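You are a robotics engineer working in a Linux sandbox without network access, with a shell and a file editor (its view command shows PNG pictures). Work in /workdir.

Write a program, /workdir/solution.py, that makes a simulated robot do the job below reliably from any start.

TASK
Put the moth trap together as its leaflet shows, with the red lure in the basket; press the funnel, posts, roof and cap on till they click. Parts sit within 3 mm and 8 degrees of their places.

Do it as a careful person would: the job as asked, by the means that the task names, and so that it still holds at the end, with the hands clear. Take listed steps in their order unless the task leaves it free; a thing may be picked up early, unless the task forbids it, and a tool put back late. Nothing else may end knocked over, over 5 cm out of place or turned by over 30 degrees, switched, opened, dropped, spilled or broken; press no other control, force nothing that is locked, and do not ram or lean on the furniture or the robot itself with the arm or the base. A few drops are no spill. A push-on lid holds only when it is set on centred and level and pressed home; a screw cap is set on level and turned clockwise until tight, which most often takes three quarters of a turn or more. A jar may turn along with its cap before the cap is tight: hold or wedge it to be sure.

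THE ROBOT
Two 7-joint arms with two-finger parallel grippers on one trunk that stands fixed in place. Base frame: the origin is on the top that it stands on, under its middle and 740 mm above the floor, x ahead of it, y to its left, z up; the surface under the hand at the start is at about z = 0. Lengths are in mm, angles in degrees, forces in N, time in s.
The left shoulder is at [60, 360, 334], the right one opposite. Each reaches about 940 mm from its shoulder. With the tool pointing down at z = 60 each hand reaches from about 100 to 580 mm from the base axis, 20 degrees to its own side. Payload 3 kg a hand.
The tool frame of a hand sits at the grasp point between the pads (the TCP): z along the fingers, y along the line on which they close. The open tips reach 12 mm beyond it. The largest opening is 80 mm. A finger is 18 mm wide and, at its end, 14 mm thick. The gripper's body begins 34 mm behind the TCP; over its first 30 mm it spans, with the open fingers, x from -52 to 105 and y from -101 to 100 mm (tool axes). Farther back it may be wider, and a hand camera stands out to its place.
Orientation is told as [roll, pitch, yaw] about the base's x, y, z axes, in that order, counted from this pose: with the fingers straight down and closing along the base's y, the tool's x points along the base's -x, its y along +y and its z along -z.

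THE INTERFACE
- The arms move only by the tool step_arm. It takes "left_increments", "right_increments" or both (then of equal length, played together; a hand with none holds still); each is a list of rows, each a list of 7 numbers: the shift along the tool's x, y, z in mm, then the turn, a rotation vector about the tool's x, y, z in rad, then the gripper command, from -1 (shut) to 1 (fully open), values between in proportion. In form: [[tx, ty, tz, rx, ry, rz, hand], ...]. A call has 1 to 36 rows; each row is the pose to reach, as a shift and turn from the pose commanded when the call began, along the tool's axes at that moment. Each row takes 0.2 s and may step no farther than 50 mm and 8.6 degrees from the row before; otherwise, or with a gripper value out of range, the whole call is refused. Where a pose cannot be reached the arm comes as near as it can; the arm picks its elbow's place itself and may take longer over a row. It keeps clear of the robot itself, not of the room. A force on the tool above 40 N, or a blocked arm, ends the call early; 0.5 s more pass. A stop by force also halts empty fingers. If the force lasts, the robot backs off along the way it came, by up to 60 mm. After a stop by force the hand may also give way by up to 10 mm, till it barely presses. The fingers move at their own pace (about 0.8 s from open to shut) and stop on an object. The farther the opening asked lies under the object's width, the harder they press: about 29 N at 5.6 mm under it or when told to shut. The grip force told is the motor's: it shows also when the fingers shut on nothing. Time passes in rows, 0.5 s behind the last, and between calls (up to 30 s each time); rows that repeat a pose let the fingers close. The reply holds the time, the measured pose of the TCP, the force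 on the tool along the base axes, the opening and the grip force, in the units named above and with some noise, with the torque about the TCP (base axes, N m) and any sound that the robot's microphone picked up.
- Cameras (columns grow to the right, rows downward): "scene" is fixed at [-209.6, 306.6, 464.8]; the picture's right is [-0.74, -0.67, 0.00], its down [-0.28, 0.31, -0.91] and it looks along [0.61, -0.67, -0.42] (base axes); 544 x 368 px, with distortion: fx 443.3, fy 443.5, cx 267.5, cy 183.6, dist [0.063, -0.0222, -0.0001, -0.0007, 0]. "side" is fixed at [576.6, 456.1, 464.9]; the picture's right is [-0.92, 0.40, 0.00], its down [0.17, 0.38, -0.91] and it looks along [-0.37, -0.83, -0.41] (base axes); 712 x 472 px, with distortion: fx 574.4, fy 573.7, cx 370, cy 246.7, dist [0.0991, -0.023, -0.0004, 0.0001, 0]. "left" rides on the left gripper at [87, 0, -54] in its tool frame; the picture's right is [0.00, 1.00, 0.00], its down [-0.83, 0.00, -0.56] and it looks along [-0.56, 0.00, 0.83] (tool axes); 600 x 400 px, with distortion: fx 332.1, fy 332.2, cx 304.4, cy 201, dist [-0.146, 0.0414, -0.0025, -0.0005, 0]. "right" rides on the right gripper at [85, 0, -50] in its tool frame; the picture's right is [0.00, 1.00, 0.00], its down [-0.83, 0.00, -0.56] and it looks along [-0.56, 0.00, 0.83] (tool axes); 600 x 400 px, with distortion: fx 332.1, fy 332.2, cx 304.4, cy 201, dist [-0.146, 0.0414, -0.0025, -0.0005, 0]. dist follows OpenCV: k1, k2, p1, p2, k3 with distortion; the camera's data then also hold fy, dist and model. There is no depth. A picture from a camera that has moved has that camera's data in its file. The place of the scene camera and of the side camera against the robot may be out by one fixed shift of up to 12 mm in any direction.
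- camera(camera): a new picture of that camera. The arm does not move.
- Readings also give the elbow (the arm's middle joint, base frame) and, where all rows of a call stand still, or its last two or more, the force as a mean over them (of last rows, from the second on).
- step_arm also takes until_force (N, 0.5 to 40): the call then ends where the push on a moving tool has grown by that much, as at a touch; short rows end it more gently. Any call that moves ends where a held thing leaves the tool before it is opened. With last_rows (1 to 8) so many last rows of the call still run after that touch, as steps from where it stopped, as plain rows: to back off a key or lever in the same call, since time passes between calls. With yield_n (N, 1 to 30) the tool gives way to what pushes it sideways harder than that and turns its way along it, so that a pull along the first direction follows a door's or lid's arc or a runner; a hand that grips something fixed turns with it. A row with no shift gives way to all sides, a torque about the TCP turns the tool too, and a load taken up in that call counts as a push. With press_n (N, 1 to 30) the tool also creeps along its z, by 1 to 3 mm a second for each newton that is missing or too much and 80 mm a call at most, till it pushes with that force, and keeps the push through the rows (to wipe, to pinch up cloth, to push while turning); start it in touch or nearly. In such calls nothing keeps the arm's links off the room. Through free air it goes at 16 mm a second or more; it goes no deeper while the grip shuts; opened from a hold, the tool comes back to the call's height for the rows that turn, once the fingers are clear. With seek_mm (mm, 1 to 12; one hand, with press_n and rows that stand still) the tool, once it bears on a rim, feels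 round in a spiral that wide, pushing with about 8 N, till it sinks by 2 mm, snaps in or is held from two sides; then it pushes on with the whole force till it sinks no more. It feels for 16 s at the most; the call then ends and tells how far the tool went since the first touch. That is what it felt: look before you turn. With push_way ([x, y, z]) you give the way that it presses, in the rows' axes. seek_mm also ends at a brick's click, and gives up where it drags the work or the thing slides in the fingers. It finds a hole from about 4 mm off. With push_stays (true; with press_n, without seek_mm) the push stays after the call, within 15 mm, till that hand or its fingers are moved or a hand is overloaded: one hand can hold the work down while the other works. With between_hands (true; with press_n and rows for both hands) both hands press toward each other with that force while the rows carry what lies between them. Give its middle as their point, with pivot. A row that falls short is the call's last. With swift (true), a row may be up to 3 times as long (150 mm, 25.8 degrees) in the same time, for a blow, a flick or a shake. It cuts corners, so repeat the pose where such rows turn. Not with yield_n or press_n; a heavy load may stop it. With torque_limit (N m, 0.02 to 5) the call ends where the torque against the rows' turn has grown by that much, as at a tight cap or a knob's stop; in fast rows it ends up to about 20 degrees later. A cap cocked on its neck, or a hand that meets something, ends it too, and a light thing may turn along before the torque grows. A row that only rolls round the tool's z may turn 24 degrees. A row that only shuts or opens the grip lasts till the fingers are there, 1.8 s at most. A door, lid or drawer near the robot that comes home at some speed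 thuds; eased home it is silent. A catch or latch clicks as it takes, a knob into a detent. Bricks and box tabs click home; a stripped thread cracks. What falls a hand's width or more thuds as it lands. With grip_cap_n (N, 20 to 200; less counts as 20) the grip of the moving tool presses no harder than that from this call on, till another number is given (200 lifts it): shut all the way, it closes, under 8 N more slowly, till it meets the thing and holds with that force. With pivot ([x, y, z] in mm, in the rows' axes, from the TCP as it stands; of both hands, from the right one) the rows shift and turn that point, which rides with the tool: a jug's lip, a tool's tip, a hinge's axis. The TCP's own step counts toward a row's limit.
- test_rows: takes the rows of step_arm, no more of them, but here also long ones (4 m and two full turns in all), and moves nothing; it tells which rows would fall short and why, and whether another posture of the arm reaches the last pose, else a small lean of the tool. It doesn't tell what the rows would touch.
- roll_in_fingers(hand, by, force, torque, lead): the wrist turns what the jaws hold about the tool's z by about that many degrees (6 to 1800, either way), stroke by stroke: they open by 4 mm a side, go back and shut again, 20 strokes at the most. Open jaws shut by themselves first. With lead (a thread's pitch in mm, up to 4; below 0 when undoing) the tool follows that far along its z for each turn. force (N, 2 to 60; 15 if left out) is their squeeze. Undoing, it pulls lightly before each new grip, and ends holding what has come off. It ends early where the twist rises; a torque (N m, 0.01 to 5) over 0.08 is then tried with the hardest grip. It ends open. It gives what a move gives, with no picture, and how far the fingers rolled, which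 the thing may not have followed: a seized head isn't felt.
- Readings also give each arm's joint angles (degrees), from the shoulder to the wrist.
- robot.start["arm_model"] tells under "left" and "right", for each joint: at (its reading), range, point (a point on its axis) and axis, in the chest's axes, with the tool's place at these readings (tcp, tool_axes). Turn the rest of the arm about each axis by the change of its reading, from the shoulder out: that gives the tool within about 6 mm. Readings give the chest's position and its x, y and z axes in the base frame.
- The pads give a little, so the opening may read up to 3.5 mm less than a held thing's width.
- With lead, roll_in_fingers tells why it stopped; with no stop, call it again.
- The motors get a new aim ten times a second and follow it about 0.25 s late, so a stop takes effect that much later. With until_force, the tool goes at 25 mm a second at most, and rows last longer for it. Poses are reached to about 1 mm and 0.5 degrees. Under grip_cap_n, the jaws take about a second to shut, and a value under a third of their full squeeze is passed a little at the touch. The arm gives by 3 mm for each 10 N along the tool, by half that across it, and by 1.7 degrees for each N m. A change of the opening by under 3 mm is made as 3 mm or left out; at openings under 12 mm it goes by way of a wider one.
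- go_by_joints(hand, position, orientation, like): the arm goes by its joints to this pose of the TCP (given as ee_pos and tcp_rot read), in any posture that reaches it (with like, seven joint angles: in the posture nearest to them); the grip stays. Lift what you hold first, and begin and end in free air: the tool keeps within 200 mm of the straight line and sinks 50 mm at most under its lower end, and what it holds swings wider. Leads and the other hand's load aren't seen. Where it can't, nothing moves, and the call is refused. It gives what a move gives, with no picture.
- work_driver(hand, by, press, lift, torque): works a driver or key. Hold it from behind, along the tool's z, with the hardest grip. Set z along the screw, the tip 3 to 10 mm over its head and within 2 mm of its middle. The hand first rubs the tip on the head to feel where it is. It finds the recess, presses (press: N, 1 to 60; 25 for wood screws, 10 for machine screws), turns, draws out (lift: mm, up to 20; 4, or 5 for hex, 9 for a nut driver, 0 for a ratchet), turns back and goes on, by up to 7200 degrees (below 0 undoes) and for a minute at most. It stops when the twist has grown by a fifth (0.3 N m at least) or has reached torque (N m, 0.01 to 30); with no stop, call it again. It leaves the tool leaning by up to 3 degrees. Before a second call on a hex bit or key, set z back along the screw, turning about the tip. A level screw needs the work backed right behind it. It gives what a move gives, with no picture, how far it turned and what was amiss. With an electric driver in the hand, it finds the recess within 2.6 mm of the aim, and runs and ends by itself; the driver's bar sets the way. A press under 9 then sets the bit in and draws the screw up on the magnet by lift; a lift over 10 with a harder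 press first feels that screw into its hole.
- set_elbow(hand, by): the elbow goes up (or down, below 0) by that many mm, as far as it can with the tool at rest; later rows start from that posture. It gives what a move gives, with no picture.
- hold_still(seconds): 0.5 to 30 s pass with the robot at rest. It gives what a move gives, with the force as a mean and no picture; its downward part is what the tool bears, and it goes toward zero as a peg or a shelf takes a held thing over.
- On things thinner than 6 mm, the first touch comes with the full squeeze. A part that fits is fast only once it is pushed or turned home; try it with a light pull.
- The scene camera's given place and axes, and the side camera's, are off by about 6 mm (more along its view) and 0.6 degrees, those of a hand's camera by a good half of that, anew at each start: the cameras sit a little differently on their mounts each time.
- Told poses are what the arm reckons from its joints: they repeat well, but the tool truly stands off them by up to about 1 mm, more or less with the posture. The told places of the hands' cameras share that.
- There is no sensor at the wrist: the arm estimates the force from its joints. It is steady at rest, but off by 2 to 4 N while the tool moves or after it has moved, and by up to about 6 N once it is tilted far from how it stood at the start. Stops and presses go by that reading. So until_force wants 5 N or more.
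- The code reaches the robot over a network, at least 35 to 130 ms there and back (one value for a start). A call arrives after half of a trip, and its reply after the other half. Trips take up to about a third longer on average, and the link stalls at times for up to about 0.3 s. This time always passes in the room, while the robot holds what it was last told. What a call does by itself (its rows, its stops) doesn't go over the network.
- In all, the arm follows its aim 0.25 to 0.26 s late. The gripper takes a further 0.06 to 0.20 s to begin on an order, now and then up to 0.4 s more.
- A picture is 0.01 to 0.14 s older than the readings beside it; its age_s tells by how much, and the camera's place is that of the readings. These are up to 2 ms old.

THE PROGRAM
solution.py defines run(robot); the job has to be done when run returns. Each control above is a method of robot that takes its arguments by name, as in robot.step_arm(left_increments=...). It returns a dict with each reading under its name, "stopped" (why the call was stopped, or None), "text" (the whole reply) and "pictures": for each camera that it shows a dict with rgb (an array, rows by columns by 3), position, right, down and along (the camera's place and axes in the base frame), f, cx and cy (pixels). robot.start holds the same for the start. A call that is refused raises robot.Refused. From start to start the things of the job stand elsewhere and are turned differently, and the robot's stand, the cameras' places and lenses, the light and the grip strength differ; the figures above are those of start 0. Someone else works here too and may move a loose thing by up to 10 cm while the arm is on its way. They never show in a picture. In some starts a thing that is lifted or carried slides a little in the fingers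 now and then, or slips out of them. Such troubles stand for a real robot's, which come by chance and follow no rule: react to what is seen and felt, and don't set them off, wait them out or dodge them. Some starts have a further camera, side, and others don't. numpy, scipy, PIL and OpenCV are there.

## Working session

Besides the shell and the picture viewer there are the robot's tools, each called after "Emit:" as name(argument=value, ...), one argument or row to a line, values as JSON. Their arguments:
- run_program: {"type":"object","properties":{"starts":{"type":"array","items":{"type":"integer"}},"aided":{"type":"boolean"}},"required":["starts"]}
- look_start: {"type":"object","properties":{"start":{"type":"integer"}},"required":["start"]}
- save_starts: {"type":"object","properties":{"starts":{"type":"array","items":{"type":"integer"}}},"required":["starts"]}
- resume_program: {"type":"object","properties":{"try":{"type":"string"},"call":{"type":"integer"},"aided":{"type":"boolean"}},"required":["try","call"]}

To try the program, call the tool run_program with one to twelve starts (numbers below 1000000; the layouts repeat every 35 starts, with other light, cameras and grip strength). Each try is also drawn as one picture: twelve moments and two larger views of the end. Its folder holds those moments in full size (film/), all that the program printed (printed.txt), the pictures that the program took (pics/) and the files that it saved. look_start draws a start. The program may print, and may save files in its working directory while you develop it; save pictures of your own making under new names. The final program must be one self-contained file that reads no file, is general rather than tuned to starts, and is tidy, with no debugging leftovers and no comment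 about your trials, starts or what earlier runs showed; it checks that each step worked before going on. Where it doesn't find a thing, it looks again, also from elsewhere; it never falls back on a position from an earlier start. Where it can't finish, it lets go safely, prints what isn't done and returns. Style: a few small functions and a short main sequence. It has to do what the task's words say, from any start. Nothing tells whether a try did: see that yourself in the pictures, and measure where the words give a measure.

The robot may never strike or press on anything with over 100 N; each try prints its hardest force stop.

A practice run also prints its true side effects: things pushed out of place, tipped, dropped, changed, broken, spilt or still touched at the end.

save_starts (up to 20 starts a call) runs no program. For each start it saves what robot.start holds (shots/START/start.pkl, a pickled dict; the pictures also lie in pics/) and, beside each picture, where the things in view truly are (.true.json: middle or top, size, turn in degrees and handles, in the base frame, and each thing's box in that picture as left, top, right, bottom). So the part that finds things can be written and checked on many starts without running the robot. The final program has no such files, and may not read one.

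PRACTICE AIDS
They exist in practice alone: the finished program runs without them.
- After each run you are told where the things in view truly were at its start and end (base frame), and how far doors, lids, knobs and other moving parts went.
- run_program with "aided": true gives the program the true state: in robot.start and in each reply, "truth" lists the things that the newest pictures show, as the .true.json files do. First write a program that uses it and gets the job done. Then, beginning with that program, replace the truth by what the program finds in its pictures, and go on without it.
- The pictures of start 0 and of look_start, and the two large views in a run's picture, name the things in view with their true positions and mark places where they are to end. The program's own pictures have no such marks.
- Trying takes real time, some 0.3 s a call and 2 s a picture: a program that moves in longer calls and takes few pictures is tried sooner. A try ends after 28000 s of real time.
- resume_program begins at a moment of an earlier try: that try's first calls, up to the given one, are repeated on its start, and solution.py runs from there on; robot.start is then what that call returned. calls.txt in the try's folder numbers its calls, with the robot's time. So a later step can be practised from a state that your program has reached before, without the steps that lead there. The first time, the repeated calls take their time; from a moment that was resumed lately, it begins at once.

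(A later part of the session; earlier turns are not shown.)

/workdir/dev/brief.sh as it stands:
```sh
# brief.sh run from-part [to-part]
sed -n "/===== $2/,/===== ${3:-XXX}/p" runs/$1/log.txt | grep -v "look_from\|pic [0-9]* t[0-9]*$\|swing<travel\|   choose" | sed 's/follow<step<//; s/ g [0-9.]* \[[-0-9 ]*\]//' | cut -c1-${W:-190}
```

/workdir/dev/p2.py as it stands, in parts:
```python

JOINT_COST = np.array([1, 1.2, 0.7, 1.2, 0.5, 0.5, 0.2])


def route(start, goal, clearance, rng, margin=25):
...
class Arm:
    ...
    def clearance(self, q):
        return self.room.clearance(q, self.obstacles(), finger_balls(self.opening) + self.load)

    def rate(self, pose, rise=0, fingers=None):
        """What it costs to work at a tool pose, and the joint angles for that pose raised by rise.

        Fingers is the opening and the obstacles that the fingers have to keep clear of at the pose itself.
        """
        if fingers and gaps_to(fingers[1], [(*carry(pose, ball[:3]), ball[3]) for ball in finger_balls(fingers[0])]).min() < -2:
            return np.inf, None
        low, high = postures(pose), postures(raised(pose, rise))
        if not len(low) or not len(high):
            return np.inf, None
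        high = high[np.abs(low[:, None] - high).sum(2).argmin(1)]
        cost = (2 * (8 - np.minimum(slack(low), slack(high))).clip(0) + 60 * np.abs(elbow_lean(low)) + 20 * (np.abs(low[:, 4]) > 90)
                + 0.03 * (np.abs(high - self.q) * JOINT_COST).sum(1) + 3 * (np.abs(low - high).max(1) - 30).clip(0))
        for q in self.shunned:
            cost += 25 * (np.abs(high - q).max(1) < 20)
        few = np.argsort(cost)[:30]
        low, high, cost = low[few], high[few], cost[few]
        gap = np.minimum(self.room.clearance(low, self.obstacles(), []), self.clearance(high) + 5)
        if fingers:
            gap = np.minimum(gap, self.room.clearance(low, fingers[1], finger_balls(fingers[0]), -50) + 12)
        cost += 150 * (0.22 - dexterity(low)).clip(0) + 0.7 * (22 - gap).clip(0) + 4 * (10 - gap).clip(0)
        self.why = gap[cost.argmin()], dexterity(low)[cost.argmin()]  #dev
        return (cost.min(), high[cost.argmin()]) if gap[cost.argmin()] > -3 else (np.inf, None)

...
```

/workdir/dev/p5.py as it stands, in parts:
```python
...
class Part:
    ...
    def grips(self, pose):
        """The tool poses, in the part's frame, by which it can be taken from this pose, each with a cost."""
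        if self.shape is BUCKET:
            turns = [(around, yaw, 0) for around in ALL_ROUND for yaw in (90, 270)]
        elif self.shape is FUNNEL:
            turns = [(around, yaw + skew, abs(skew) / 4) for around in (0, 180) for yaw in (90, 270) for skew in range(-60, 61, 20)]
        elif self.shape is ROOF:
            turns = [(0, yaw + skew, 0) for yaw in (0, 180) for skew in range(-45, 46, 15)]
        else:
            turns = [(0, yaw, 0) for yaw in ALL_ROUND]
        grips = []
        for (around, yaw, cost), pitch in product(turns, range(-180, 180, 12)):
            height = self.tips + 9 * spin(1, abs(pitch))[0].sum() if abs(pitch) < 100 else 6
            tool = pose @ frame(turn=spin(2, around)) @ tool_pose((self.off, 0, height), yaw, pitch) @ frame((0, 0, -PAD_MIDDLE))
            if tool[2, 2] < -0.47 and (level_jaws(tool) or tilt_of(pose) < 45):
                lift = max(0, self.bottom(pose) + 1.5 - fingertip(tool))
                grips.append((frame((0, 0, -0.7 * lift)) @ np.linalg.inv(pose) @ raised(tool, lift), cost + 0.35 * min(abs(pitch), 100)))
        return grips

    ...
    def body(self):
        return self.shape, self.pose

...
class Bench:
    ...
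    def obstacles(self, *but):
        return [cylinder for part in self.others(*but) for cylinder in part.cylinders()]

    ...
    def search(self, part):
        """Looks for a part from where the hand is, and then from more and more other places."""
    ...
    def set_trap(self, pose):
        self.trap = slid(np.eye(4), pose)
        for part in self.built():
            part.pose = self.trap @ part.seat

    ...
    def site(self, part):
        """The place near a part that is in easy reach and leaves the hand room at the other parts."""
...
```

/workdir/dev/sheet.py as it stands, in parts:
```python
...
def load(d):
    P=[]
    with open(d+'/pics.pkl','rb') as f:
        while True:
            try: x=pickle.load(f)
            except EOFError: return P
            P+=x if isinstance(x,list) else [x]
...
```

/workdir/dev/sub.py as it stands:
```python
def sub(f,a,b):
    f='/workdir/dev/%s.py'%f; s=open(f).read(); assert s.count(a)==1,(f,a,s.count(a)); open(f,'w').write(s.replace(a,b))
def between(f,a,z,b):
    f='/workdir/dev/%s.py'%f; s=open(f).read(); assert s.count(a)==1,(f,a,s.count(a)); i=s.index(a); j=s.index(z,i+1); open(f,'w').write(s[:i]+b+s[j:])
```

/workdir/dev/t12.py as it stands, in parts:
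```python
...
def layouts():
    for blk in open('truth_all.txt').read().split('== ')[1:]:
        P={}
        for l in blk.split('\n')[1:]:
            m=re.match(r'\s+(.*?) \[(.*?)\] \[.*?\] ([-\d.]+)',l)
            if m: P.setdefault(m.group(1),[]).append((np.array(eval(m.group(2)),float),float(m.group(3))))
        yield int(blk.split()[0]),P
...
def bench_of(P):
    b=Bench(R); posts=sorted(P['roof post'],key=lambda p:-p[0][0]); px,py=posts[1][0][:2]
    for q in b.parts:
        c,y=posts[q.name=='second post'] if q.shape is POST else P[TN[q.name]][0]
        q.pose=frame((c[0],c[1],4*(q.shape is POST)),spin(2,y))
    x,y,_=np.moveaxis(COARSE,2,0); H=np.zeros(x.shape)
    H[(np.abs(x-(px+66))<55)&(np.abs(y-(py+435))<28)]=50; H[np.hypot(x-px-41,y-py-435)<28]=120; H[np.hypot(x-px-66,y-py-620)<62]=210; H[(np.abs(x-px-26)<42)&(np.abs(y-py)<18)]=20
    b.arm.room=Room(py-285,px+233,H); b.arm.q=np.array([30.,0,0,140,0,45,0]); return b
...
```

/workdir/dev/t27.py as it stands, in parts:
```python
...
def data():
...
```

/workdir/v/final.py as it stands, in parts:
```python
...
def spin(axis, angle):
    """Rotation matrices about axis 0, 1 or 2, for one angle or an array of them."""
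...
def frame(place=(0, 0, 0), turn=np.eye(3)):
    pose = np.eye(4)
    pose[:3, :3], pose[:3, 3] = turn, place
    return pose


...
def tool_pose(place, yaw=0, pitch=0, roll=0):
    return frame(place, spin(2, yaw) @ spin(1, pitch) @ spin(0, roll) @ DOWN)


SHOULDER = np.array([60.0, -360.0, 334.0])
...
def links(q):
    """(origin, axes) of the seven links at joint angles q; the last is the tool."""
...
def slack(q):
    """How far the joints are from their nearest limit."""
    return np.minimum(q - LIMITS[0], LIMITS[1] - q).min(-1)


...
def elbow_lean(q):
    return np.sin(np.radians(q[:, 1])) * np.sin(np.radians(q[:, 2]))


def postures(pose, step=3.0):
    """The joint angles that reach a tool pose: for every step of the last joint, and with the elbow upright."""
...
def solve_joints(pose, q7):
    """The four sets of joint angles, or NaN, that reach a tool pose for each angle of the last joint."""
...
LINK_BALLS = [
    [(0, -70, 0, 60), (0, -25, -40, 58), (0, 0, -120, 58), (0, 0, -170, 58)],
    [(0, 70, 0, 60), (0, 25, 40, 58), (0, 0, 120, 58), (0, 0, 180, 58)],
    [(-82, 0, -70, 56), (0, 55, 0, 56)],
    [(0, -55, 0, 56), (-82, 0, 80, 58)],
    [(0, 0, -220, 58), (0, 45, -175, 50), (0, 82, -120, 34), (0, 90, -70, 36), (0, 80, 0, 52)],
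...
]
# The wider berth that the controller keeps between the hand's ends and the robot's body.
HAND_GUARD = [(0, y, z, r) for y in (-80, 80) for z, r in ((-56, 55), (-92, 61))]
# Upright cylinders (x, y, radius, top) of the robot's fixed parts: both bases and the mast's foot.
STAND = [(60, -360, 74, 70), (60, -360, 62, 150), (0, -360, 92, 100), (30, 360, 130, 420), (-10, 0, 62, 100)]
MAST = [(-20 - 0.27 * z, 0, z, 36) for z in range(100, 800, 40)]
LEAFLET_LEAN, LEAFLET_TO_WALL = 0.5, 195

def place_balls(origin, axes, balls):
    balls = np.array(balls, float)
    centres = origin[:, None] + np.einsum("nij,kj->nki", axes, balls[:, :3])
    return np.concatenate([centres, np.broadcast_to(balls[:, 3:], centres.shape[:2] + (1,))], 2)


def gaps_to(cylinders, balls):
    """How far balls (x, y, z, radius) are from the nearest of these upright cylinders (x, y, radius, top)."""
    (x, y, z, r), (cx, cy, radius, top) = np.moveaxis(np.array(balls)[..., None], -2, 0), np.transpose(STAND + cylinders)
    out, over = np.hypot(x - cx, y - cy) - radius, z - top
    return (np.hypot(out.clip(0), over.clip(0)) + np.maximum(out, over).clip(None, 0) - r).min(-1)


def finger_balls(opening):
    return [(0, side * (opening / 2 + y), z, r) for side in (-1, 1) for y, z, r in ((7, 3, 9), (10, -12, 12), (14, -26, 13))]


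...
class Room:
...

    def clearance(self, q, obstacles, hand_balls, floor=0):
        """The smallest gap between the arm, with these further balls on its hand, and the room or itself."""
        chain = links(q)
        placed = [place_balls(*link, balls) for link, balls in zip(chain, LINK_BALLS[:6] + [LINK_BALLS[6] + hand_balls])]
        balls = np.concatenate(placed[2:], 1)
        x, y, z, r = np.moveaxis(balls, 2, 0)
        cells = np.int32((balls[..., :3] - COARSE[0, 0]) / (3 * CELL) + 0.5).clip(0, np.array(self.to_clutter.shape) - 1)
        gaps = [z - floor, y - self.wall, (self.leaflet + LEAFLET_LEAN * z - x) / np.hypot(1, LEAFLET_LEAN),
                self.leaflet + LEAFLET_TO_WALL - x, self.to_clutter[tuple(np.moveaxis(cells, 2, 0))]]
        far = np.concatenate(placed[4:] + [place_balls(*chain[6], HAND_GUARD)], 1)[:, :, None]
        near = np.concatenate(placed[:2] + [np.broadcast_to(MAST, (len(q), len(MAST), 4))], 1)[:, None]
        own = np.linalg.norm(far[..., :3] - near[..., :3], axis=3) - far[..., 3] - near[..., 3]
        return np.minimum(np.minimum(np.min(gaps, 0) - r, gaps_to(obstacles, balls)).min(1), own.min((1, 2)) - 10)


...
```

```bash
cd /workdir/dev && cat sub.py && python3 - <<'EOF'
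from sub import *
between('p1','# The wider berth that','# Upright cylinders (x, y, radius, top) of the robot','''# Balls for the wider berth that the controller keeps between the hand and the robot's body.
HAND_GUARD = [(0, y, z, r) for y in (-80, 80) for z, r in ((-56, 55), (-92, 61))] + [(105, 0, -50, 34), (-56, 0, -60, 38)]
''')
sub('p1','''MAST = [(-20 - 0.27 * z, 0, z, 36) for z in range(100, 800, 40)]
''','''# Balls that cover the mast and the right arm's base.
TRUNK = [(-20 - 0.27 * z, 0, z, 36) for z in range(100, 800, 40)] + [(60, -360, z, 61) for z in (45, 75, 105)]
''')
between('p1','''    def clearance(self, q, obstacles, hand_balls, floor=0):''','''        x, y, z, r = np.moveaxis(balls, 2, 0)''','''    def clearance(self, q, obstacles, hand_balls, floor=0):
        """The smallest gap between the arm, with these further balls on its hand, and the room."""
        covers = LINK_BALLS[2:6] + [LINK_BALLS[6] + hand_balls]
        balls = np.concatenate([place_balls(*link, cover) for link, cover in zip(links(q)[2:], covers)], 1)
''')
between('p1','''        far = np.concatenate(placed[4:] +''','''

JOINT_COST =''','''        return np.minimum(np.min(gaps, 0) - r, gaps_to(obstacles, balls)).min(1)


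def own_clearance(q, opening, load=()):
    """The smallest gap between the far end of the arm, with its load, and the rest of the robot."""
    hand = [*LINK_BALLS[6], *load, *HAND_GUARD, (0, opening / 2 + 7, 3, 50), (0, -opening / 2 - 7, 3, 50)]
    placed = [place_balls(*link, cover) for link, cover in zip(links(q), LINK_BALLS[:6] + [hand])]
    far = np.concatenate(placed[4:], 1)[:, :, None]
    near = np.concatenate(placed[:2] + [np.broadcast_to(TRUNK, (len(q), len(TRUNK), 4))], 1)[:, None]
    return (np.linalg.norm(far[..., :3] - near[..., :3], axis=3) - far[..., 3] - near[..., 3]).min((1, 2)) - 10
''')
sub('p2','''        return self.room.clearance(q, self.obstacles(), finger_balls(self.opening) + self.load)
''','''        gap = self.room.clearance(q, self.obstacles(), finger_balls(self.opening) + self.load)
        return np.minimum(gap, own_clearance(q, self.opening, self.load))
''')
sub('p2','''        gap = np.minimum(self.room.clearance(low, self.obstacles(), []), self.clearance(high) + 5)
''','''        gap = np.min([self.room.clearance(low, self.obstacles(), []), own_clearance(low, self.opening),
                      self.clearance(high) + 3], 0)
''')
EOF
cat > t33.py <<'EOF'
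from t27 import *
import pickle
B,P,N=data()
out=pickle.load(open('/workdir/runs/021_start0/probe.pkl','rb'))
G=[]
for poses,t in out:
    m=re.search(r'\(row (\d+): (.*?); short by ([\d.]+) mm and ([\d.]+)',t)
    if m and 'body' in m.group(2) and int(m.group(1))>3:
        k=int(m.group(1))-1; T=poses[k].copy(); w=T[:2,3]-SHOULDER[:2]; T[:2,3]+=w/np.linalg.norm(w)*float(m.group(3))
        q=postures(T); q=q[np.abs(q[:,4])<90]
        if len(q): G.append(own_clearance(q[np.abs(elbow_lean(q)).argmin()][None],80)[0])
pc=[0,2,10,25,50,75,90,98,100]
print('probe',np.percentile(G,pc))
def ex(T,q):
    s=solve_joints(T,np.linspace(q[6]-1,q[6]+1,9)); s=s[~np.isnan(s).any(1)]
    if not len(s): return q
    s=s[np.abs(s-q).sum(1).argmin()]
    return s if np.abs(s-q).max()<15 else q
g=[own_clearance(ex(T,q)[None],o)[0] for T,q,o,_ in B]; print('boundary',np.percentile(g,pc))
P=[p for p in P if np.hypot(p[0][0,3]-60,p[0][1,3]+360)<260]
g=np.array([own_clearance(ex(T,q)[None],o)[0] for T,q,o,_ in P]); print('reached',np.percentile(g,pc)); print(sorted({(P[i][3],int(g[i])) for i in np.flatnonzero(g<0)}))
u={tuple(q):fn for q,fn in N}
print(sorted((int(own_clearance(np.array(q)[None],45)[0]),fn[:12]) for q,fn in u.items()))
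EOF
python3 t33.py
```

```text
def sub(f,a,b):
    f='/workdir/dev/%s.py'%f; s=open(f).read(); assert s.count(a)==1,(f,a,s.count(a)); open(f,'w').write(s.replace(a,b))
def between(f,a,z,b):
    f='/workdir/dev/%s.py'%f; s=open(f).read(); assert s.count(a)==1,(f,a,s.count(a)); i=s.index(a); j=s.index(z,i+1); open(f,'w').write(s[:i]+b+s[j:])Traceback (most recent call last):
  File "<stdin>", line 14, in <module>
  File "/workdir/dev/sub.py", line 4, in between
    f='/workdir/dev/%s.py'%f; s=open(f).read(); assert s.count(a)==1,(f,a,s.count(a)); i=s.index(a); j=s.index(z,i+1); open(f,'w').write(s[:i]+b+s[j:])
                                                                                                       ~~~~~~~^^^^^^^
ValueError: substring not found
Traceback (most recent call last):
  File "/workdir/dev/t33.py", line 11, in <module>
    if len(q): G.append(own_clearance(q[np.abs(elbow_lean(q)).argmin()][None],80)[0])
                        ^^^^^^^^^^^^^
NameError: name 'own_clearance' is not defined
```

```bash
cd /workdir/dev && grep -n -A6 "far = np.concatenate" p1.py | cat -A | cut -c1-100; tail -c 300 p1.py; head -c 300 p2.py
```

```text
203:        far = np.concatenate(placed[4:] + [place_balls(*chain[6], HAND_GUARD)], 1)[:, :, None]$
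204-        near = np.concatenate(placed[:2] + [np.broadcast_to(MAST, (len(q), len(MAST), 4))], 1)[:
205-        own = np.linalg.norm(far[..., :3] - near[..., :3], axis=3) - far[..., 3] - near[..., 3]$
206-        return np.minimum(np.minimum(np.min(gaps, 0) - r, gaps_to(obstacles, balls)).min(1), own
np.concatenate(placed[:2] + [np.broadcast_to(MAST, (len(q), len(MAST), 4))], 1)[:, None]
        own = np.linalg.norm(far[..., :3] - near[..., :3], axis=3) - far[..., 3] - near[..., 3]
        return np.minimum(np.minimum(np.min(gaps, 0) - r, gaps_to(obstacles, balls)).min(1), own.min((1, 2)) - 10)


JOINT_COST = np.array([1, 1.2, 0.7, 1.2, 0.5, 0.5, 0.2])


def route(start, goal, clearance, rng, margin=25):
    """Joint waypoints from start to goal along which the arm keeps the margin, save near the two ends."""
    ends = np.array([start, goal])
    end_gaps = clearance(ends) - 2

    def fr
```

```bash
cd /workdir/dev && python3 - <<'EOF'
from sub import *
s=open('p1.py').read(); i=s.index("        far = np.concatenate(placed[4:] +")
open('p1.py','w').write(s[:i]+'''        return np.minimum(np.min(gaps, 0) - r, gaps_to(obstacles, balls)).min(1)


def own_clearance(q, opening, load=()):
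    """The smallest gap between the far end of the arm, with its load, and the rest of the robot."""
    hand = [*LINK_BALLS[6], *load, *HAND_GUARD, (0, opening / 2 + 7, 3, 50), (0, -opening / 2 - 7, 3, 50)]
    placed = [place_balls(*link, cover) for link, cover in zip(links(q), LINK_BALLS[:6] + [hand])]
    far = np.concatenate(placed[4:], 1)[:, :, None]
    near = np.concatenate(placed[:2] + [np.broadcast_to(TRUNK, (len(q), len(TRUNK), 4))], 1)[:, None]
    return (np.linalg.norm(far[..., :3] - near[..., :3], axis=3) - far[..., 3] - near[..., 3]).min((1, 2)) - 10
''')
sub('p2','''        return self.room.clearance(q, self.obstacles(), finger_balls(self.opening) + self.load)
''','''        gap = self.room.clearance(q, self.obstacles(), finger_balls(self.opening) + self.load)
        return np.minimum(gap, own_clearance(q, self.opening, self.load))
''')
sub('p2','''        gap = np.minimum(self.room.clearance(low, self.obstacles(), []), self.clearance(high) + 5)
''','''        gap = np.min([self.room.clearance(low, self.obstacles(), []), own_clearance(low, self.opening),
                      self.clearance(high) + 3], 0)
''')
EOF
python3 t33.py
```

```text
probe [-39.35 -25.25 -12.23  -6.56  -3.49  -1.83  -0.73   0.42   3.22]
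boundary [-22.19 -17.22  -4.5   -2.82  -2.07  -0.22   4.71  12.08  12.13]
reached [-22.04  -1.62  15.01  36.46  66.15  76.63  81.63  89.01 127.97]
[('013_start114/', -1), ('013_start114/', 0), ('020_start165/', -22), ('020_start165/', -21), ('020_start165/', -2), ('020_start165/', -1), ('020_start169/', -6), ('020_start169/', -5), ('020_start169/', -4), ('020_start169/', -3), ('020_start169/', -2), ('020_start169/', -1), ('020_start169/', 0), ('020_start173/', -2)]
[(-29, '020_start173'), (-27, '020_start173'), (-25, '020_start173'), (-24, '020_start165'), (-23, '020_start173'), (-23, '020_start173'), (-22, '020_start173'), (-21, '020_start173'), (-20, '020_start173'), (-19, '020_start173'), (-17, '020_start173'), (-16, '020_start165'), (-16, '020_start173'), (-16, '020_start173'), (-16, '020_start173'), (-14, '020_start169'), (-14, '020_start173'), (-13, '020_start165'), (-11, '020_start165'), (-11, '020_start165'), (-11, '020_start165'), (-11, '020_start173'), (-10, '020_start165'), (-10, '020_start165'), (-9, '020_start165'), (-9, '020_start169'), (-9, '020_start173'), (-9, '020_start173'), (-8, '020_start165'), (-8, '020_start165'), (-8, '020_start169'), (-8, '020_start173'), (-8, '020_start173'), (-7, '020_start165'), (-7, '020_start165'), (-7, '020_start165'), (-7, '020_start169'), (-7, '020_start173'), (-6, '020_start173'), (-5, '020_start165'), (-5, '020_start165'), (-5, '020_start173'), (-5, '020_start173'), (-4, '020_start165'), (-4, '020_start165'), (-4, '020_start165'), (-4, '020_start169'), (-4, '020_start173'), (-4, '020_start173'), (-3, '013_start123'), (-3, '020_start165'), (-3, '020_start165'), (-2, '020_start173'), (0, '020_start165'), (1, '020_start165'), (2, '013_start123'), (9, '020_start171'), (97, '020_start166')]
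```

```bash
cd /workdir/dev && python3 - <<'EOF'
from sub import *
sub('p2','''            cost += 25 * (np.abs(high - q).max(1) < 20)
''','''            cost += 20 * (np.abs(high - q).max(1) < 20) + 15 * (np.abs(links(q)[-1][1] - pose[:3, :3]).max() < 0.1)
''')
sub('p5','''product(turns, range(-180, 180, 12)):''','''product(turns, [*range(-180, 180, 12), -53, 53]):''')
EOF
cd ..; (python3 dev/t12.py x "[2,9,10,19,22,25,27,28,29,31,32,33]") ; grep -n -B6 "force\b\|stopped" runs/020_start173/log.txt | sed 's/follow<step<//' | cut -c1-260 | tail -30; tail -5 runs/020_start173/printed.txt
```

```text
 2 [ 307 -203] -> [ 387 -197] buc 7|fun   7 p0  |fir  22 p24 |sec  25 p36 |roo   4 p0  |bas NONE|red  17 p36 |cap  28 p48  14s
 9 [ 241 -343] -> [ 315 -170] buc 26|fun  19 p36 |fir  15 p12 |sec  19 p36 |roo  10 p12 |bas  34 p53 |red   9 p12 |cap  10 p12  14s
10 [ 388 -151] -> [ 405 -134] buc 3|fun   8 p12 |fir  11 p12 |sec  15 p24 |roo   4 p0  |bas  23 p53 |red   8 p12 |cap  11 p12  15s
19 [ 412 -377] -> [216   1] buc 5|fun  23 p24 |fir  12 p12 |sec  16 p24 |roo   9 p12 |bas  23 p53 |red   4 p0  |cap   4 p0   15s
22 [ 426 -231] -> [ 414 -350] buc 4|fun   9 p12 |fir  16 p24 |sec  18 p24 |roo   5 p0  |bas  17 p36 |red  17 p36 |cap  31 p48  15s
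25 [ 323 -263] -> [ 432 -233] buc 7|fun   9 p12 |fir  16 p24 |sec  19 p36 |roo   4 p0  |bas  12 p12 |red  22 p48 |cap  75 p48  15s
27 [ 339 -390] -> [ 396 -368] buc 10|fun   6 p0  |fir  16 p24 |sec  19 p36 |roo   8 p0  |bas  17 p36 |red  26 p53 |cap  23 p36  15s
28 [ 430 -243] -> [ 414 -143] buc 4|fun   8 p12 |fir  14 p24 |sec  18 p36 |roo   4 p0  |bas   8 p12 |red  22 p48 |cap   9 p12  15s
29 [ 336 -383] -> [ 396 -377] buc 9|fun   6 p0  |fir  16 p12 |sec  19 p36 |roo   7 p0  |bas  16 p36 |red  44 p60 |cap   8 p0   15s
31 [ 231 -206] -> [ 342 -494] buc 17|fun  10 p12 |fir  19 p36 |sec  30 p48 |roo   9 p12 |bas  22 p48 |red  20 p36 |cap  10 p12  16s
32 [ 396 -216] -> [198   1] buc 4|fun  39 p48 |fir  19 p36 |sec  22 p48 |roo   5 p0  |bas  27 p53 |red  31 p36 |cap  16 p24  15s
33 [ 351 -148] -> [ 396 -107] buc 3|fun  13 p12 |fir  11 p12 |sec  15 p24 |roo   4 p0  |bas  20 p48 |red   8 p12 |cap   8 p12  15s
149-   136.9 close_in [ 288.9 -250.8   56.2] [ 0.1 24.2 22.8] F [ 0.6 -0.2  0.5] o 35.7 g 0.0 [ 28   4  -2 165   2  35   0]
150-   138.2 open_to [ 289.  -250.7   56.2] [ 0.1 24.2 22.9] F [ 0.8 -0.3  0.9] o 13.3 g 37.1 [ 28   4  -2 165   2  35   0]
151-     pic 28 t186
152-   gripped 0.5 [0.4 0.1 0.  0.1 0.1 0.1] 0.5 [ 0.4  0.1 -0.   0.2  0.1  0.3]
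153-   140.7 take [ 288.2 -250.5  106.5] [ 0.2 24.2 22.9] F [ 0.   1.8 -1.6] o 12.9 g 37.0 [ 27  -8  -2 166   1  46   1]
154-   choose 2 gap, dex [45.0, 0.54] [ 41.  -3.   0. 142.  -8.  64. -12.]
155:   141.8 swing<travel<approach [ 311.4 -222.1  125.9] [ 0.7 23.6 31.7] F [-0.5 -1.9  2.1] o 0.0 g 28.4 [ 29  -7   0 160  -1  50  -2] stopped (right hand): the held thing left the tool; the commanded pose is now the measured one
--
534-   refused [ 147.   -7. -134.  170.   13.   64.    7.] [13.6]
535-   477.9 follow<swing<travel [ 159.9 -275.4   98.1] [ 3.  54.6 16.8] F [ 3.  -0.7  1.1] o 44.5 g 0.0 [ 82   0 -55 168  12  66   0] right hand out of reach, approached as far as the arm can: row 15 (row 15: the arm would meet the robot's body; short by 2.0 
536-   strayed [ 147.   -7. -134.  170.   13.   64.    7.]
537-   refused [114.  -3. -95. 169.  13.  65.   4.] [35.1]
538-   480.8 follow<swing<travel [ 161.3 -274.7   98.7] [ 4.  54.  13.3] F [1.5 0.1 0.2] o 44.5 g 0.0 [ 80  -1 -56 169  13  65   1] right hand out of reach, approached as far as the arm can: row 11 (row 11: the arm would meet the robot's body; short by 1.0 mm 
539-   refused [ 147.   -7. -134.  170.   13.   64.    7.] [13.6]
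540:   483.6 follow<swing<travel [ 161.7 -276.3   98.3] [ 3.2 53.9 12.8] F [ 0.2  0.6 -1.1] o 44.5 g 0.1 [108 -16 -92 169  -5  64  16] the right forearm leant on something, up to 87 N hardest press of base, trunk or arm so far: 51 N stopped in row 1 (right han
Again, as the part slipped out of the fingers
Again, as dropped for practice
Again, as the fingers do not get round the basket
Again, as the fingers do not get round the basket
Not done, as the arm was stopped on its way. Still to go on: basket, red lure, cap.
```

```bash
cd /workdir; W=220 sh dev/brief.sh 020_start168 bucket | head -70; cat runs/020_start168/printed.txt | head
```

```text
===== bucket
site [ 414. -134.] spare here -15 best 37
    25.7 open_to [260.3  80.3 380.4] [-0.2 40.1 54.8] F [-0.8 -1.9 -0.7] o 27.8
   plan 10.0 [ 12.8  47.6  76.    0.    0.  -15. ] [ 23.   2.   0. 153.  -0.  25.  39.] ('stop', array([ 414., -134.,    0.]), 0)
   close bucket 0.52 [ 0.   0.5  0.   0.   0.  -0.6]
    35.5 close_in [ 443.6 -195.9   93.8] [  0.    0.  -16.5] F [-0.6 -0.4  2.8] o 27.8
   close bucket 0.48 [-0.2  0.2  0.   0.   0.   0.9]
    37.5 close_in [ 442.3 -196.4   76. ] [  0.    0.1 -16. ] F [-0.8 -0.5  1.8] o 27.8
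    38.6 open_to [ 442.5 -197.3   76.6] [ -0.8   0.1 -16. ] F [-0.2 -1.8  5.5] o 6.4
   gripped 0.5 [-0.1 -0.4  0.1  0.2 -0.2 -1.5] 0.5 [-0.1 -0.5  0.1  0.2 -0.2 -1.5]
    41.0 take [ 442.4 -196.9  125.7] [  0.1   0.1 -16. ] F [-0.2  0.2 -1.5] o 6.2
    43.5 open_to [417.  -94.  127.2] [-1.8  0.1  0.1] F [-1.5 -2.2  0.8] o 28.1
    45.0 rise [416.9 -94.3 177. ] [-1.8  0.1  0.1] F [-1.5  0.3 -0.4] o 28.1
   spot bucket 1 [(0.2, 494, -103, 48, 82), (0.16, 482, -88, 48, 82), (0.15, 487, -73, 48, 82), (0.14, 426, -264, 48, 82), (0.14, 504, -104, 42, 0)]
   spot bucket 7 [(0.61, 480, -84, 48, 82), (0.46, 481, -84, 48, 82), (0.29, 483, -99, 48, 82), (0.26, 485, -82, 42, 0), (0.23, 281, -174, 42, 0)]
site [414. -80.] spare here -46 best 37
    66.7 open_to [ 400.2 -399.7  379.9] [-0.2 40.2 -0.2] F [-1.4  0.1 -0.9] o 28.1
   plan 63.0 [ -1.8  49.3  79.  -55.6   0.  171.2] [  38.   27.   14.  120.  -42.   74. -203.] ('stop', array([414., -80.,   0.]), 0)
     pic 16 t123 bucket d=[-2.4  8.   4.4] tilt 89/82
   examine [(82, 0.24), (0, 0.14), (82, 0.25)] lean 89 0.37
   close bucket 0.37 [-7.4 -2.4  6.2 -2.7  6.5 -4. ]
    77.1 close_in [425.  -59.1 110.1] [  1.5 -46.5 -78.5] F [-2.4 -0.5  2.1] o 28.1 TOUCH
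   plan 91.0 [ -2.2  49.3  78.7 -73.2   0.  164.4] [  60.   23.   -9.  127.  -36.   60. -206.] ('stop', array([414., -80.,   0.]), 0)
     pic 17 t131 bucket d=[ 1.3 18.5 -2.9] tilt 82/89
   examine [(89, 0.14), (0, 0.11), (82, 0.21)] lean 83 0.23
   close bucket 0.21 [ 6.7 36.5 47.7 92.5 -1.7 -4.3]
   spot bucket 1 [(0.15, 486, -51, 48, 82), (0.14, 465, -27, 48, 82), (0.14, 456, -241, 42, 0), (0.14, 461, -259, 42, 0), (0.14, 473, -14, 42, 0)]
   spot bucket 7 [(0.53, 477, -62, 48, 82), (0.24, 484, -64, 42, 0), (0.17, 473, 116, 48, 82), (0.17, 474, 154, 48, 82), (0.15, 508, 158, 48, 82)]
   plan 64.0 [ -1.2  49.3  78.6  -0.  -24.   -0. ] [ 47.  38.   9. 103. -36.  92. -20.] ('stop', array([414., -62.,   0.]), 0)
     pic 25 t169 bucket d=[ 2.7  5.6 -0.6] tilt 82/82
   examine [(82, 0.55), (0, 0.15), (82, 0.55)] lean 82 0.56
   close bucket 0.55 [ 0.9  2.3  6.7  8.2  0.  -1.1]
   plan 69.0 [ -1.8  49.3  79.  -55.6   0.  171.2] [  63.   36.  -12.  105.  -18.   80. -206.] ('stop', array([414., -53.,   0.]), 0)
     pic 26 t179 bucket d=[-6.6 19.1  0.4] tilt 82/82
   examine [(82, 0.18), (0, 0.18), (82, 0.23)] lean 86 0.24
   close bucket 0.23 [  9.9  26.3  70.1 142.8  -0.  -20.1]
   spot bucket 1 [(0.21, 497, 2, 42, 0), (0.18, 487, -21, 48, 82), (0.18, 499, -18, 42, 0), (0.18, 402, 24, 42, 0), (0.18, 500, -45, 42, 0)]
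   spot bucket 7 [(0.54, 473, -37, 48, 82), (0.3, 457, -29, 48, 82), (0.26, 437, -20, 48, 82), (0.26, 478, -45, 42, 0), (0.21, 498, -12, 42, 0)]
   plan 70.0 [ -2.2  49.3  78.7 -73.2   0.  164.4] [  37.   36.   12.  101.  -16.   78. -188.] ('stop', array([414., -35.,   0.]), 0)
     pic 34 t222 bucket d=[-2.3 10.7  5.4] tilt 91/82
   examine [(82, 0.21), (0, 0.2), (82, 0.26)] lean 81 0.28
   close bucket 0.26 [  13.1   -2.8   93.5 -171.4   -0.    24.1]
   spot bucket 1 [(0.19, 375, -33, 42, 0), (0.19, 413, 78, 48, 82), (0.18, 512, -61, 42, 0), (0.16, 356, -42, 42, 0), (0.16, 470, -20, 48, 82)]
   spot bucket 7 [(0.55, 470, -30, 48, 82), (0.3, 457, -22, 48, 82), (0.23, 484, 52, 48, 82), (0.22, 462, 100, 48, 82), (0.21, 506, 52, 48, 82)]
   plan 81.0 [ -2.2  49.3  78.7 -73.2   0.  164.4] [  66.   39.  -22.   98.    6.   79. -197.] ('stop', array([414., -26.,   0.]), 0)
     pic 42 t273 bucket d=[ 0.8 11.8  4.4] tilt 89/82
   examine [(82, 0.24), (0, 0.2), (82, 0.24)] lean 89 0.4
   close bucket 0.4 [-7.   4.8  9.8  0.4  7.2 14.2]
   194.7 close_in [447.7  29.2 110.3] [  -0.7  -34.5 -120.5] F [-2.9 -0.9  3.6] o 27.8 TOUCH
   plan 102.0 [ 10.6  48.2  78.7  -6.3 -47.7 -14.1] [49. 43. -0. 88. -8. 89. -7.] ('stop', array([414., -26.,   0.]), 0)
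     pic 43 t285 bucket d=[6.5 4.4 1.3] tilt 84/89
   examine [(89, 0.32), (0, 0.16), (82, 0.48)] lean 83 0.62
   close bucket 0.62 [ 3.7 -1.5  7.6  2.9 -6.3 -8.8]
   206.2 close_in [461.4  38.6  62.1] [-10.9  35.2  48.1] F [-2.9 -1.1  2.2] o 28.1
   207.8 rise [460.7  38.7 103. ] [-10.9  35.1  48.1] F [-2.1 -0.1 -1.7] o 28.1
   plan 106.0 [ -2.6  49.3  77.8  -0.  -60.   -0. ] [ 45.  33.   0. 103.   1.  68. -12.] ('stop', array([414., -26.,   0.]), 0)
     pic 44 t295 bucket d=[ -8.3 -19.1  -4. ] tilt 82/83
   examine [(83, 0.15), (0, 0.14), (82, 0.21)] lean 85 0.29
   close bucket 0.21 [  2.5 -30.8   9.4 -45.6   0.8   0.5]
   spot bucket 1 [(0.47, 469, -37, 48, 82), (0.19, 439, -31, 48, 82), (0.18, 467, -281, 48, 82), (0.17, 454, -32, 48, 82), (0.17, 508, -144, 48, 82)]
site [414. -35.] spare here -35 best 37
   218.6 open_to [419.7   0.1 380. ] [-0.1 27.9 20. ] F [-0.9  0.1 -0.5] o 28.1
   plan inf
   spot bucket 1 [(0.35, 469, -37, 48, 82), (0.2, 467, -280, 48, 82), (0.19, 439, -31, 48, 82), (0.15, 451, -7, 48, 82), (0.15, 488, -37, 48, 82)]
   spot bucket 7 [(0.39, 469, -38, 48, 82), (0.2, 460, 127, 48, 82), (0.19, 505, 158, 48, 82), (0.17, 464, 80, 48, 82), (0.16, 483, -36, 48, 82)]
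   plan inf
   spot bucket 1 [(0.21, 467, -137, 48, 82), (0.21, 460, -189, 48, 82), (0.21, 438, -41, 48, 82), (0.18, 446, -36, 42, 0), (0.18, 439, -54, 48, 82)]
   spot bucket 7 [(0.34, 469, -38, 48, 82), (0.26, 468, -23, 48, 82), (0.25, 476, 126, 48, 82), (0.23, 432, -37, 48, 82), (0.21, 281, -174, 42, 0)]
   plan inf
   spot bucket 1 [(0.17, 510, -85, 48, 82), (0.14, 491, -139, 48, 82), (0.14, 445, -6, 48, 82), (0.13, 333, 136, 42, 0), (0.13, 485, -99, 48, 82)]
Again, as the part slipped out of the fingers
Again, as the fingers do not get round the bucket
Again, as the bucket is nowhere to be seen
Not done, as the bucket is nowhere to be seen. Still to go on: bucket, funnel, first post, second post, roof, basket, red lure, cap.
```

```bash
cd /workdir; sed -n '505,545p' runs/020_start173/log.txt | sed 's/follow<step<//; s/right hand out of reach.*/OOR/' | cut -c1-330; tail -3 runs/020_start173/printed.txt; grep -h "^room\|^site" runs/020_start173/log.txt runs/*start107/log.txt runs/*start142/log.txt;  W=200 sh dev/brief.sh 012_start107 basket | head -12; W=200 sh dev/brief.sh 017_start142 basket | head; W=200 sh dev/brief.sh 020_start170 basket | head -5
```

```text
   455.5 swing<travel<reach_round [ 349.5 -276.9  245.8] [ 4.4 47.5 27.6] F [ 1.4  0.5 -0.1] o 44.5 g 0.1 [ 32  -4 -14 138  -3  94  -6]
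   457.3 swing<travel<reach_round [ 233.2 -231.6  143.5] [ 4.8 54.4 52.4] F [0.5 1.8 0.7] o 44.5 g 0.0 [ 67   2 -26 153  -4  80  -7]
   refused [111.   9. -47. 168.  -4.  65.  -8.] [21.5]
   460.8 follow<swing<travel [ 153.2 -268.8   94.1] [ 1.6 59.3 69.7] F [0.8 1.3 1.8] o 44.5 g 0.1 [ 74   6 -16 165  -8  68  -4] OOR
     pic 64 t549
   examine [(180, 0.56), (0, 0.28), (82, 0.24), (180, 0.56)] lean 179 0.58
   close basket 0.56 [-1.   0.6  0.   0.   0.   1.6]
   463.1 close_in [ 153.1 -269.4   93.1] [ 1.6 59.3 69.6] F [0.7 2.9 1.9] o 44.5 g 0.1 [ 74   6 -16 165  -8  68  -4] OOR
   plan 240.0 [  -1.3    2.3    4.5  -61.8 -107.1  -35.7] [131.  25. -68. 166.  20.  70. -23.] ('stop', array([243. , -58.9,  36.6]), 82)
   refused [ 95.  14. -34. 163.   4.  70.  -9.] [23.3]
   465.8 follow<swing<travel [ 153.1 -269.4   93.1] [ 1.6 59.3 69.6] F [0.7 2.8 2. ] o 44.5 g 0.1 [ 74   6 -16 165  -8  68  -4] OOR
   strayed [ 95.  14. -34. 163.   4.  70.  -9.]
   refused [110.  17. -42. 162.   8.  71. -12.] [24.1]
   466.8 follow<swing<travel [ 153.1 -269.4   93.1] [ 1.6 59.3 69.6] F [0.7 2.9 1.9] o 44.5 g 0.2 [ 74   6 -16 165  -8  68  -4] OOR
   strayed [110.  17. -42. 162.   8.  71. -12.]
   refused [102.  15. -38. 164.   4.  66.  -8.] [16.9]
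   467.7 follow<swing<travel [ 153.1 -269.4   93.1] [ 1.6 59.3 69.6] F [0.7 2.9 1.9] o 44.5 g 0.1 [ 74   6 -16 165  -8  68  -4] OOR
   strayed [102.  15. -38. 164.   4.  66.  -8.]
   refused [104.  17. -48. 165.   4.  68. -17.] [18.]
   468.6 follow<swing<travel [ 153.1 -269.4   93.1] [ 1.6 59.3 69.6] F [0.8 2.9 1.9] o 44.5 g 0.1 [ 74   6 -16 165  -8  68  -4] OOR
   strayed [104.  17. -48. 165.   4.  68. -17.]
   refused [103.  15. -42. 165.   6.  69. -14.] [15.]
   469.5 follow<swing<travel [ 153.1 -269.4   93.1] [ 1.6 59.3 69.6] F [0.7 2.9 1.9] o 44.5 g 0.1 [ 74   6 -16 165  -8  68  -4] OOR
   strayed [103.  15. -42. 165.   6.  69. -14.]
   refused [103.  15. -42. 165.   6.  69. -14.] [15.]
   470.4 follow<swing<travel [ 153.1 -269.4   93.1] [ 1.6 59.3 69.6] F [0.7 2.9 1.9] o 44.5 g 0.0 [ 74   6 -16 165  -8  68  -4] OOR
   strayed [103.  15. -42. 165.   6.  69. -14.]
   plan 242.0 [  -2.6    0.     4.5   -0.  -120.     0. ] [ 147.   -7. -134.  170.   13.   64.    7.] ('stop', array([243. , -58.9,  36.6]), 82)
   474.2 swing<travel<reach_round [ 163.6 -276.7   99.2] [-0.1 53.3 31.9] F [2.3 1.3 0. ] o 44.5 g 0.0 [ 87   0 -51 168   3  66   1]
   refused [ 147.   -7. -134.  170.   13.   64.    7.] [13.6]
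   477.9 follow<swing<travel [ 159.9 -275.4   98.1] [ 3.  54.6 16.8] F [ 3.  -0.7  1.1] o 44.5 g 0.0 [ 82   0 -55 168  12  66   0] OOR
   strayed [ 147.   -7. -134.  170.   13.   64.    7.]
   refused [114.  -3. -95. 169.  13.  65.   4.] [35.1]
   480.8 follow<swing<travel [ 161.3 -274.7   98.7] [ 4.  54.  13.3] F [1.5 0.1 0.2] o 44.5 g 0.0 [ 80  -1 -56 169  13  65   1] OOR
   refused [ 147.   -7. -134.  170.   13.   64.    7.] [13.6]
   483.6 follow<swing<travel [ 161.7 -276.3   98.3] [ 3.2 53.9 12.8] F [ 0.2  0.6 -1.1] o 44.5 g 0.1 [108 -16 -92 169  -5  64  16] the right forearm leant on something, up to 87 N hardest press of base, trunk or arm so far: 51 N stopped in row 1 (right hand): the arm was blocked (forearm on something outside); the commanded pose
   choose 7 gap, dex [73.13, 0.52] [ 17. -13.  -0. 123.   7.  94.  16.]
   485.2 swing<travel<approach [ 280.4 -279.9  150.8] [-3.2 44.5  6. ] F [ 0.7 -1.2  1.1] o 44.5 g 0.1 [ 83 -12 -69 156  -5  74  16] hardest press of base, trunk or arm so far: 51 N
   486.8 swing<travel<approach [ 361.7 -283.9  211.7] [-8.7 39.6  1.7] F [ 0.5  0.  -1.1] o 44.5 g 0.1 [ 51  -5 -37 142  -3  83  12] hardest press of base, trunk or arm so far: 51 N
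   488.7 swing<travel<approach [ 430.  -220.   379.9] [ 0.1 25.   0.1] F [ 1.7  0.2 -1.4] o 44.5 g 0.0 [ 16 -13   0 124   7  94  16] hardest press of base, trunk or arm so far: 51 N
Again, as the fingers do not get round the basket
Again, as the fingers do not get round the basket
Not done, as the arm was stopped on its way. Still to go on: basket, red lure, cap.
room -539.0 522.0
site [ 396. -107.] spare here -39 best 32
site [ 395.8 -106.9] spare here 24 best 32
room -584.0 471.0
room -581.0 471.0
site [ 387. -377.] spare here -75 best -1
site [ 387.1 -377.1] spare here -1 best -1
===== basket
   242.1 open_to [199.9 -69.5 208. ] [ 0.  12.5 31.2] F [-0.7 -1.1  1.5] o 44.0
   plan 21.0 [  1.7  -0.5  50.7   4.7  35.8 -14.5] [ 26.  -6.  -0. 168.  30.  51.  15.] False
   close basket 0.51 [-0.9 -2.1  0.   0.   0.   0. ]
   248.8 close_in [ 236.5 -218.4   69.4] [  0.   35.6 -14.6] F [-0.1  0.7  3. ] o 44.0
```

View /workdir/runs/020_start173/film.png

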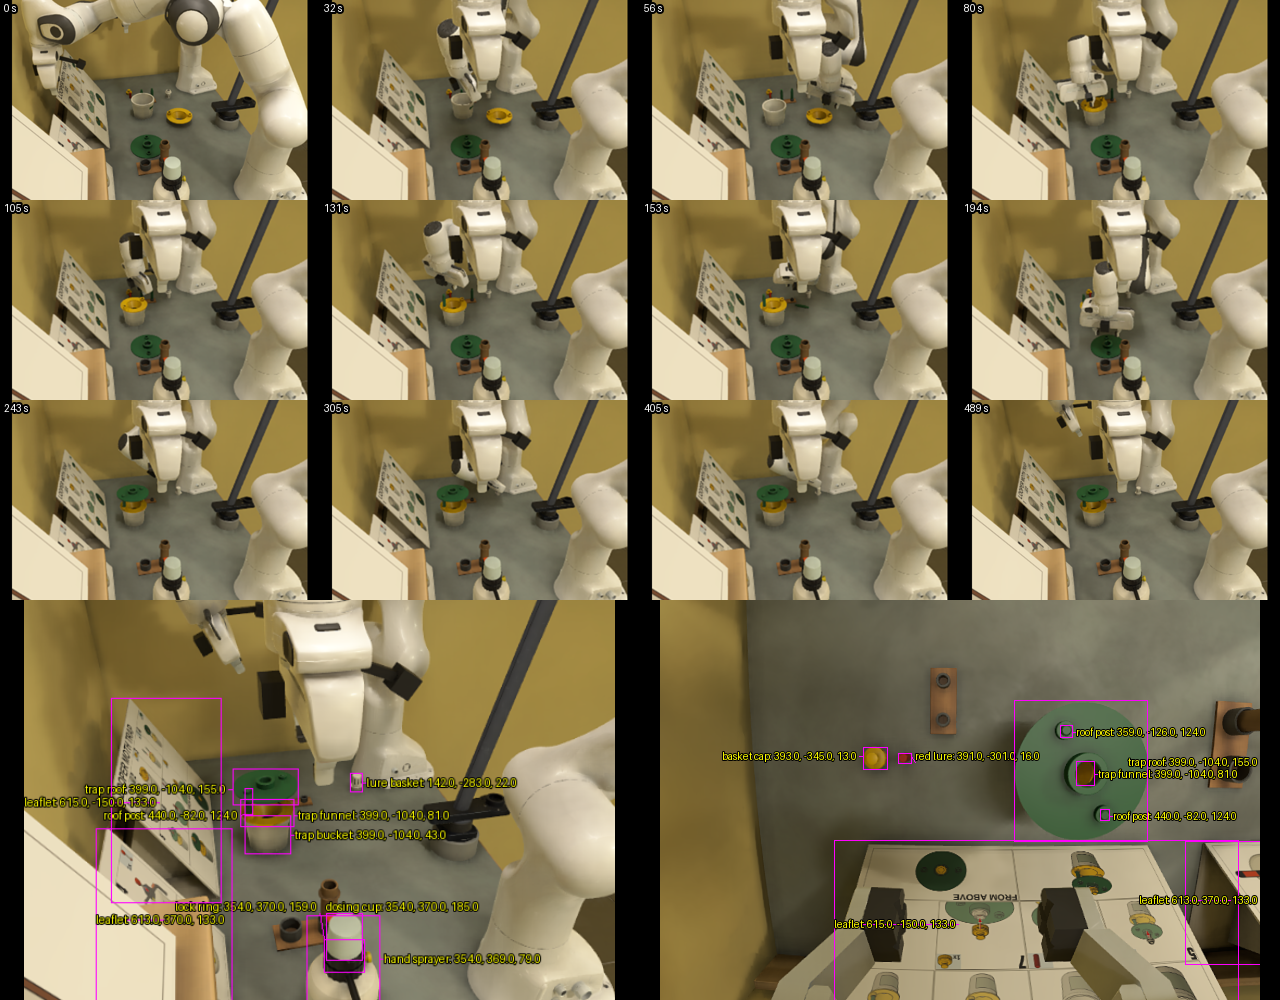

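```bash
cd /workdir && cat > dev/t34.py <<'EOF'
from t12 import *
L=dict(layouts()); n=int(sys.argv[1]); b=bench_of(L[n]); bk=b.parts[0]; bk.pose=b.site(bk); bk.placed=True; b.set_trap(bk.pose)
for part in b.parts[1:]:
    if part.name==sys.argv[2]: break
    part.placed=True; b.set_trap(b.trap)
print(part.pose[:3,3],b.arm.room.wall,b.trap[:3,3]); b.arm.opening=part.opening
for pitch in eval(sys.argv[3]):
    print('p',pitch,end=': ')
    for yaw in eval(sys.argv[4]):
        h=part.tips+9*spin(1,abs(pitch))[0].sum()
        T=tool_pose((*part.pose[:2,3],h),yaw,pitch)@frame((0,0,-3)); q=postures(T)
        if not len(q): print('%4d:      -      '%yaw,end=''); continue
        r=b.arm.room.clearance(q,b.obstacles(),[]); o=own_clearance(q,part.opening); k=(np.minimum(r,o)-60*np.abs(elbow_lean(q))).argmax()
        print('%4d:%3.0f/%3.0f/%2.0f/%2.0f'%(yaw,r[k],o[k],slack(q)[k],100*abs(elbow_lean(q)[k])),end='')
    print()
EOF
python3 dev/t34.py 2 basket "[36,42,48,53,57,60,66,72]" "range(-60,16,8)"; python3 dev/t34.py 25 cap "[42,48,50,53,56]" "range(-15,56,8)"
```

```text
[ 144. -461.    0.] -585.0 [ 387. -197.    0.]
p 36:  -60:-48/-22/ 1/58 -52:-37/-24/ 1/59 -44:-24/-23/ 1/60 -36: -9/-21/ 1/67 -28: -2/-17/ 1/74 -20:  1/-12/ 1/80 -12:  5/ -6/ 2/90  -4:      -         4: 11/-12/ 1/ 0  12: 16/-23/ 3/ 0
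p 42:  -60:-65/-12/ 1/ 7 -52:-53/-13/ 1/ 3 -44:-38/-13/ 1/ 6 -36:-20/-11/ 1/10 -28: -5/ -8/ 1/15 -20: -2/ -5/ 1/17 -12:-12/-19/ 1/24  -4: 11/ -9/ 1/67   4: 20/-12/ 2/81  12: 17/-18/ 2/84
p 48:  -60:-80/ -1/ 5/ 0 -52:-67/ -1/ 5/ 0 -44:-50/ -1/ 5/ 0 -36:-31/ -0/ 5/ 0 -28:-10/  1/ 4/ 0 -20: -4/ -2/ 4/ 0 -12:  2/ -5/ 3/ 0  -4: 10/ -9/ 2/ 0   4: 20/-12/ 1/ 0  12: 18/-17/ 1/13
p 53:  -60:-92/  9/ 8/ 0 -52:-77/  9/ 9/ 0 -44:-59/  9/ 9/ 0 -36:-39/  6/ 8/ 0 -28:-16/  2/ 8/ 0 -20: -6/ -2/ 7/ 0 -12:  1/ -5/ 6/ 0  -4: 10/ -9/ 5/ 0   4: 20/-12/ 4/ 0  12: 20/-14/ 3/ 0
p 57:  -60:-100/  9/11/ 0 -52:-85/ 13/11/ 0 -44:-66/ 10/11/ 0 -36:-44/  6/11/ 0 -28:-20/  2/11/ 0 -20: -7/ -2/10/ 0 -12:  0/ -5/ 9/ 0  -4: 10/ -9/ 8/ 0   4: 21/-12/ 7/ 0  12: 21/-14/ 5/ 0
p 60:  -60:-106/  9/13/ 0 -52:-90/ 13/13/ 0 -44:-70/ 10/13/ 0 -36:-48/  6/13/ 0 -28:-24/  2/13/ 0 -20: -8/ -2/12/ 0 -12: -0/ -5/11/ 0  -4:  9/ -9/10/ 0   4: 21/-12/ 9/ 0  12: 22/-14/ 7/ 0
p 66:  -60:-116/  9/17/ 0 -52:-99/ 13/18/ 0 -44:-78/ 10/18/ 0 -36:-55/  6/17/ 0 -28:-29/  2/17/ 0 -20:-10/ -2/16/ 0 -12: -1/ -5/15/ 0  -4:  9/ -9/14/ 0   4: 21/-12/13/ 0  12: 21/-14/11/ 0
p 72:  -60:-124/  9/21/ 0 -52:-106/ 13/22/ 0 -44:-85/ 10/22/ 0 -36:-60/  6/21/ 0 -28:-33/  2/21/ 0 -20:-11/ -2/20/ 0 -12: -2/ -5/19/ 0  -4:  9/ -9/18/ 0   4: 12/-12/16/ 0  12: 12/-14/15/ 0
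[ 187. -324.    0.] -635.0 [ 432. -233.    0.]
p 42:  -15:  6/ -5/ 3/ 0  -7:  7/ -9/ 3/ 0   1: 11/-11/ 3/ 0   9: 10/-13/ 3/ 0  17:  5/-13/ 3/ 0  25:  5/-13/ 3/ 0  33: 11/-11/ 3/ 0  41: 18/ -8/ 3/ 0  49: 18/ -4/ 2/ 0
p 48:  -15: -1/  1/ 6/ 0  -7:  0/  2/ 7/ 0   1: -0/  0/ 7/ 0   9:-14/ -1/ 7/ 0  17:-20/ -1/ 8/ 0  25:-19/ -1/ 7/ 0  33:-12/  1/ 7/ 0  41:  2/  3/ 7/ 0  49:  8/ -0/ 6/ 0
p 50:  -15: -1/  1/ 8/ 0  -7:  0/  6/ 8/ 0   1: -6/  4/ 9/ 0   9:-21/  3/ 9/ 0  17:-28/  3/ 9/ 0  25:-27/  3/ 9/ 0  33:-20/  4/ 9/ 0  41: -3/  4/ 8/ 0  49:  8/ -0/ 8/ 0
p 53:  -15: -6/  1/10/ 0  -7: -4/  6/10/ 0   1:-14/ 10/11/ 0   9:-32/  9/11/ 0  17:-40/  9/11/ 0  25:-40/  9/11/ 0  33:-30/  9/11/ 0  41:-11/  4/10/ 0  49:  6/ -0/10/ 0
p 56:  -15: -6/  1/12/ 0  -7: -4/  6/12/ 0   1:-19/ 10/13/ 0   9:-41/ 15/13/ 0  17:-51/ 15/13/ 0  25:-51/ 13/13/ 0  33:-38/  9/13/ 0  41:-15/  4/12/ 0  49: -0/  0/12/ 0
```

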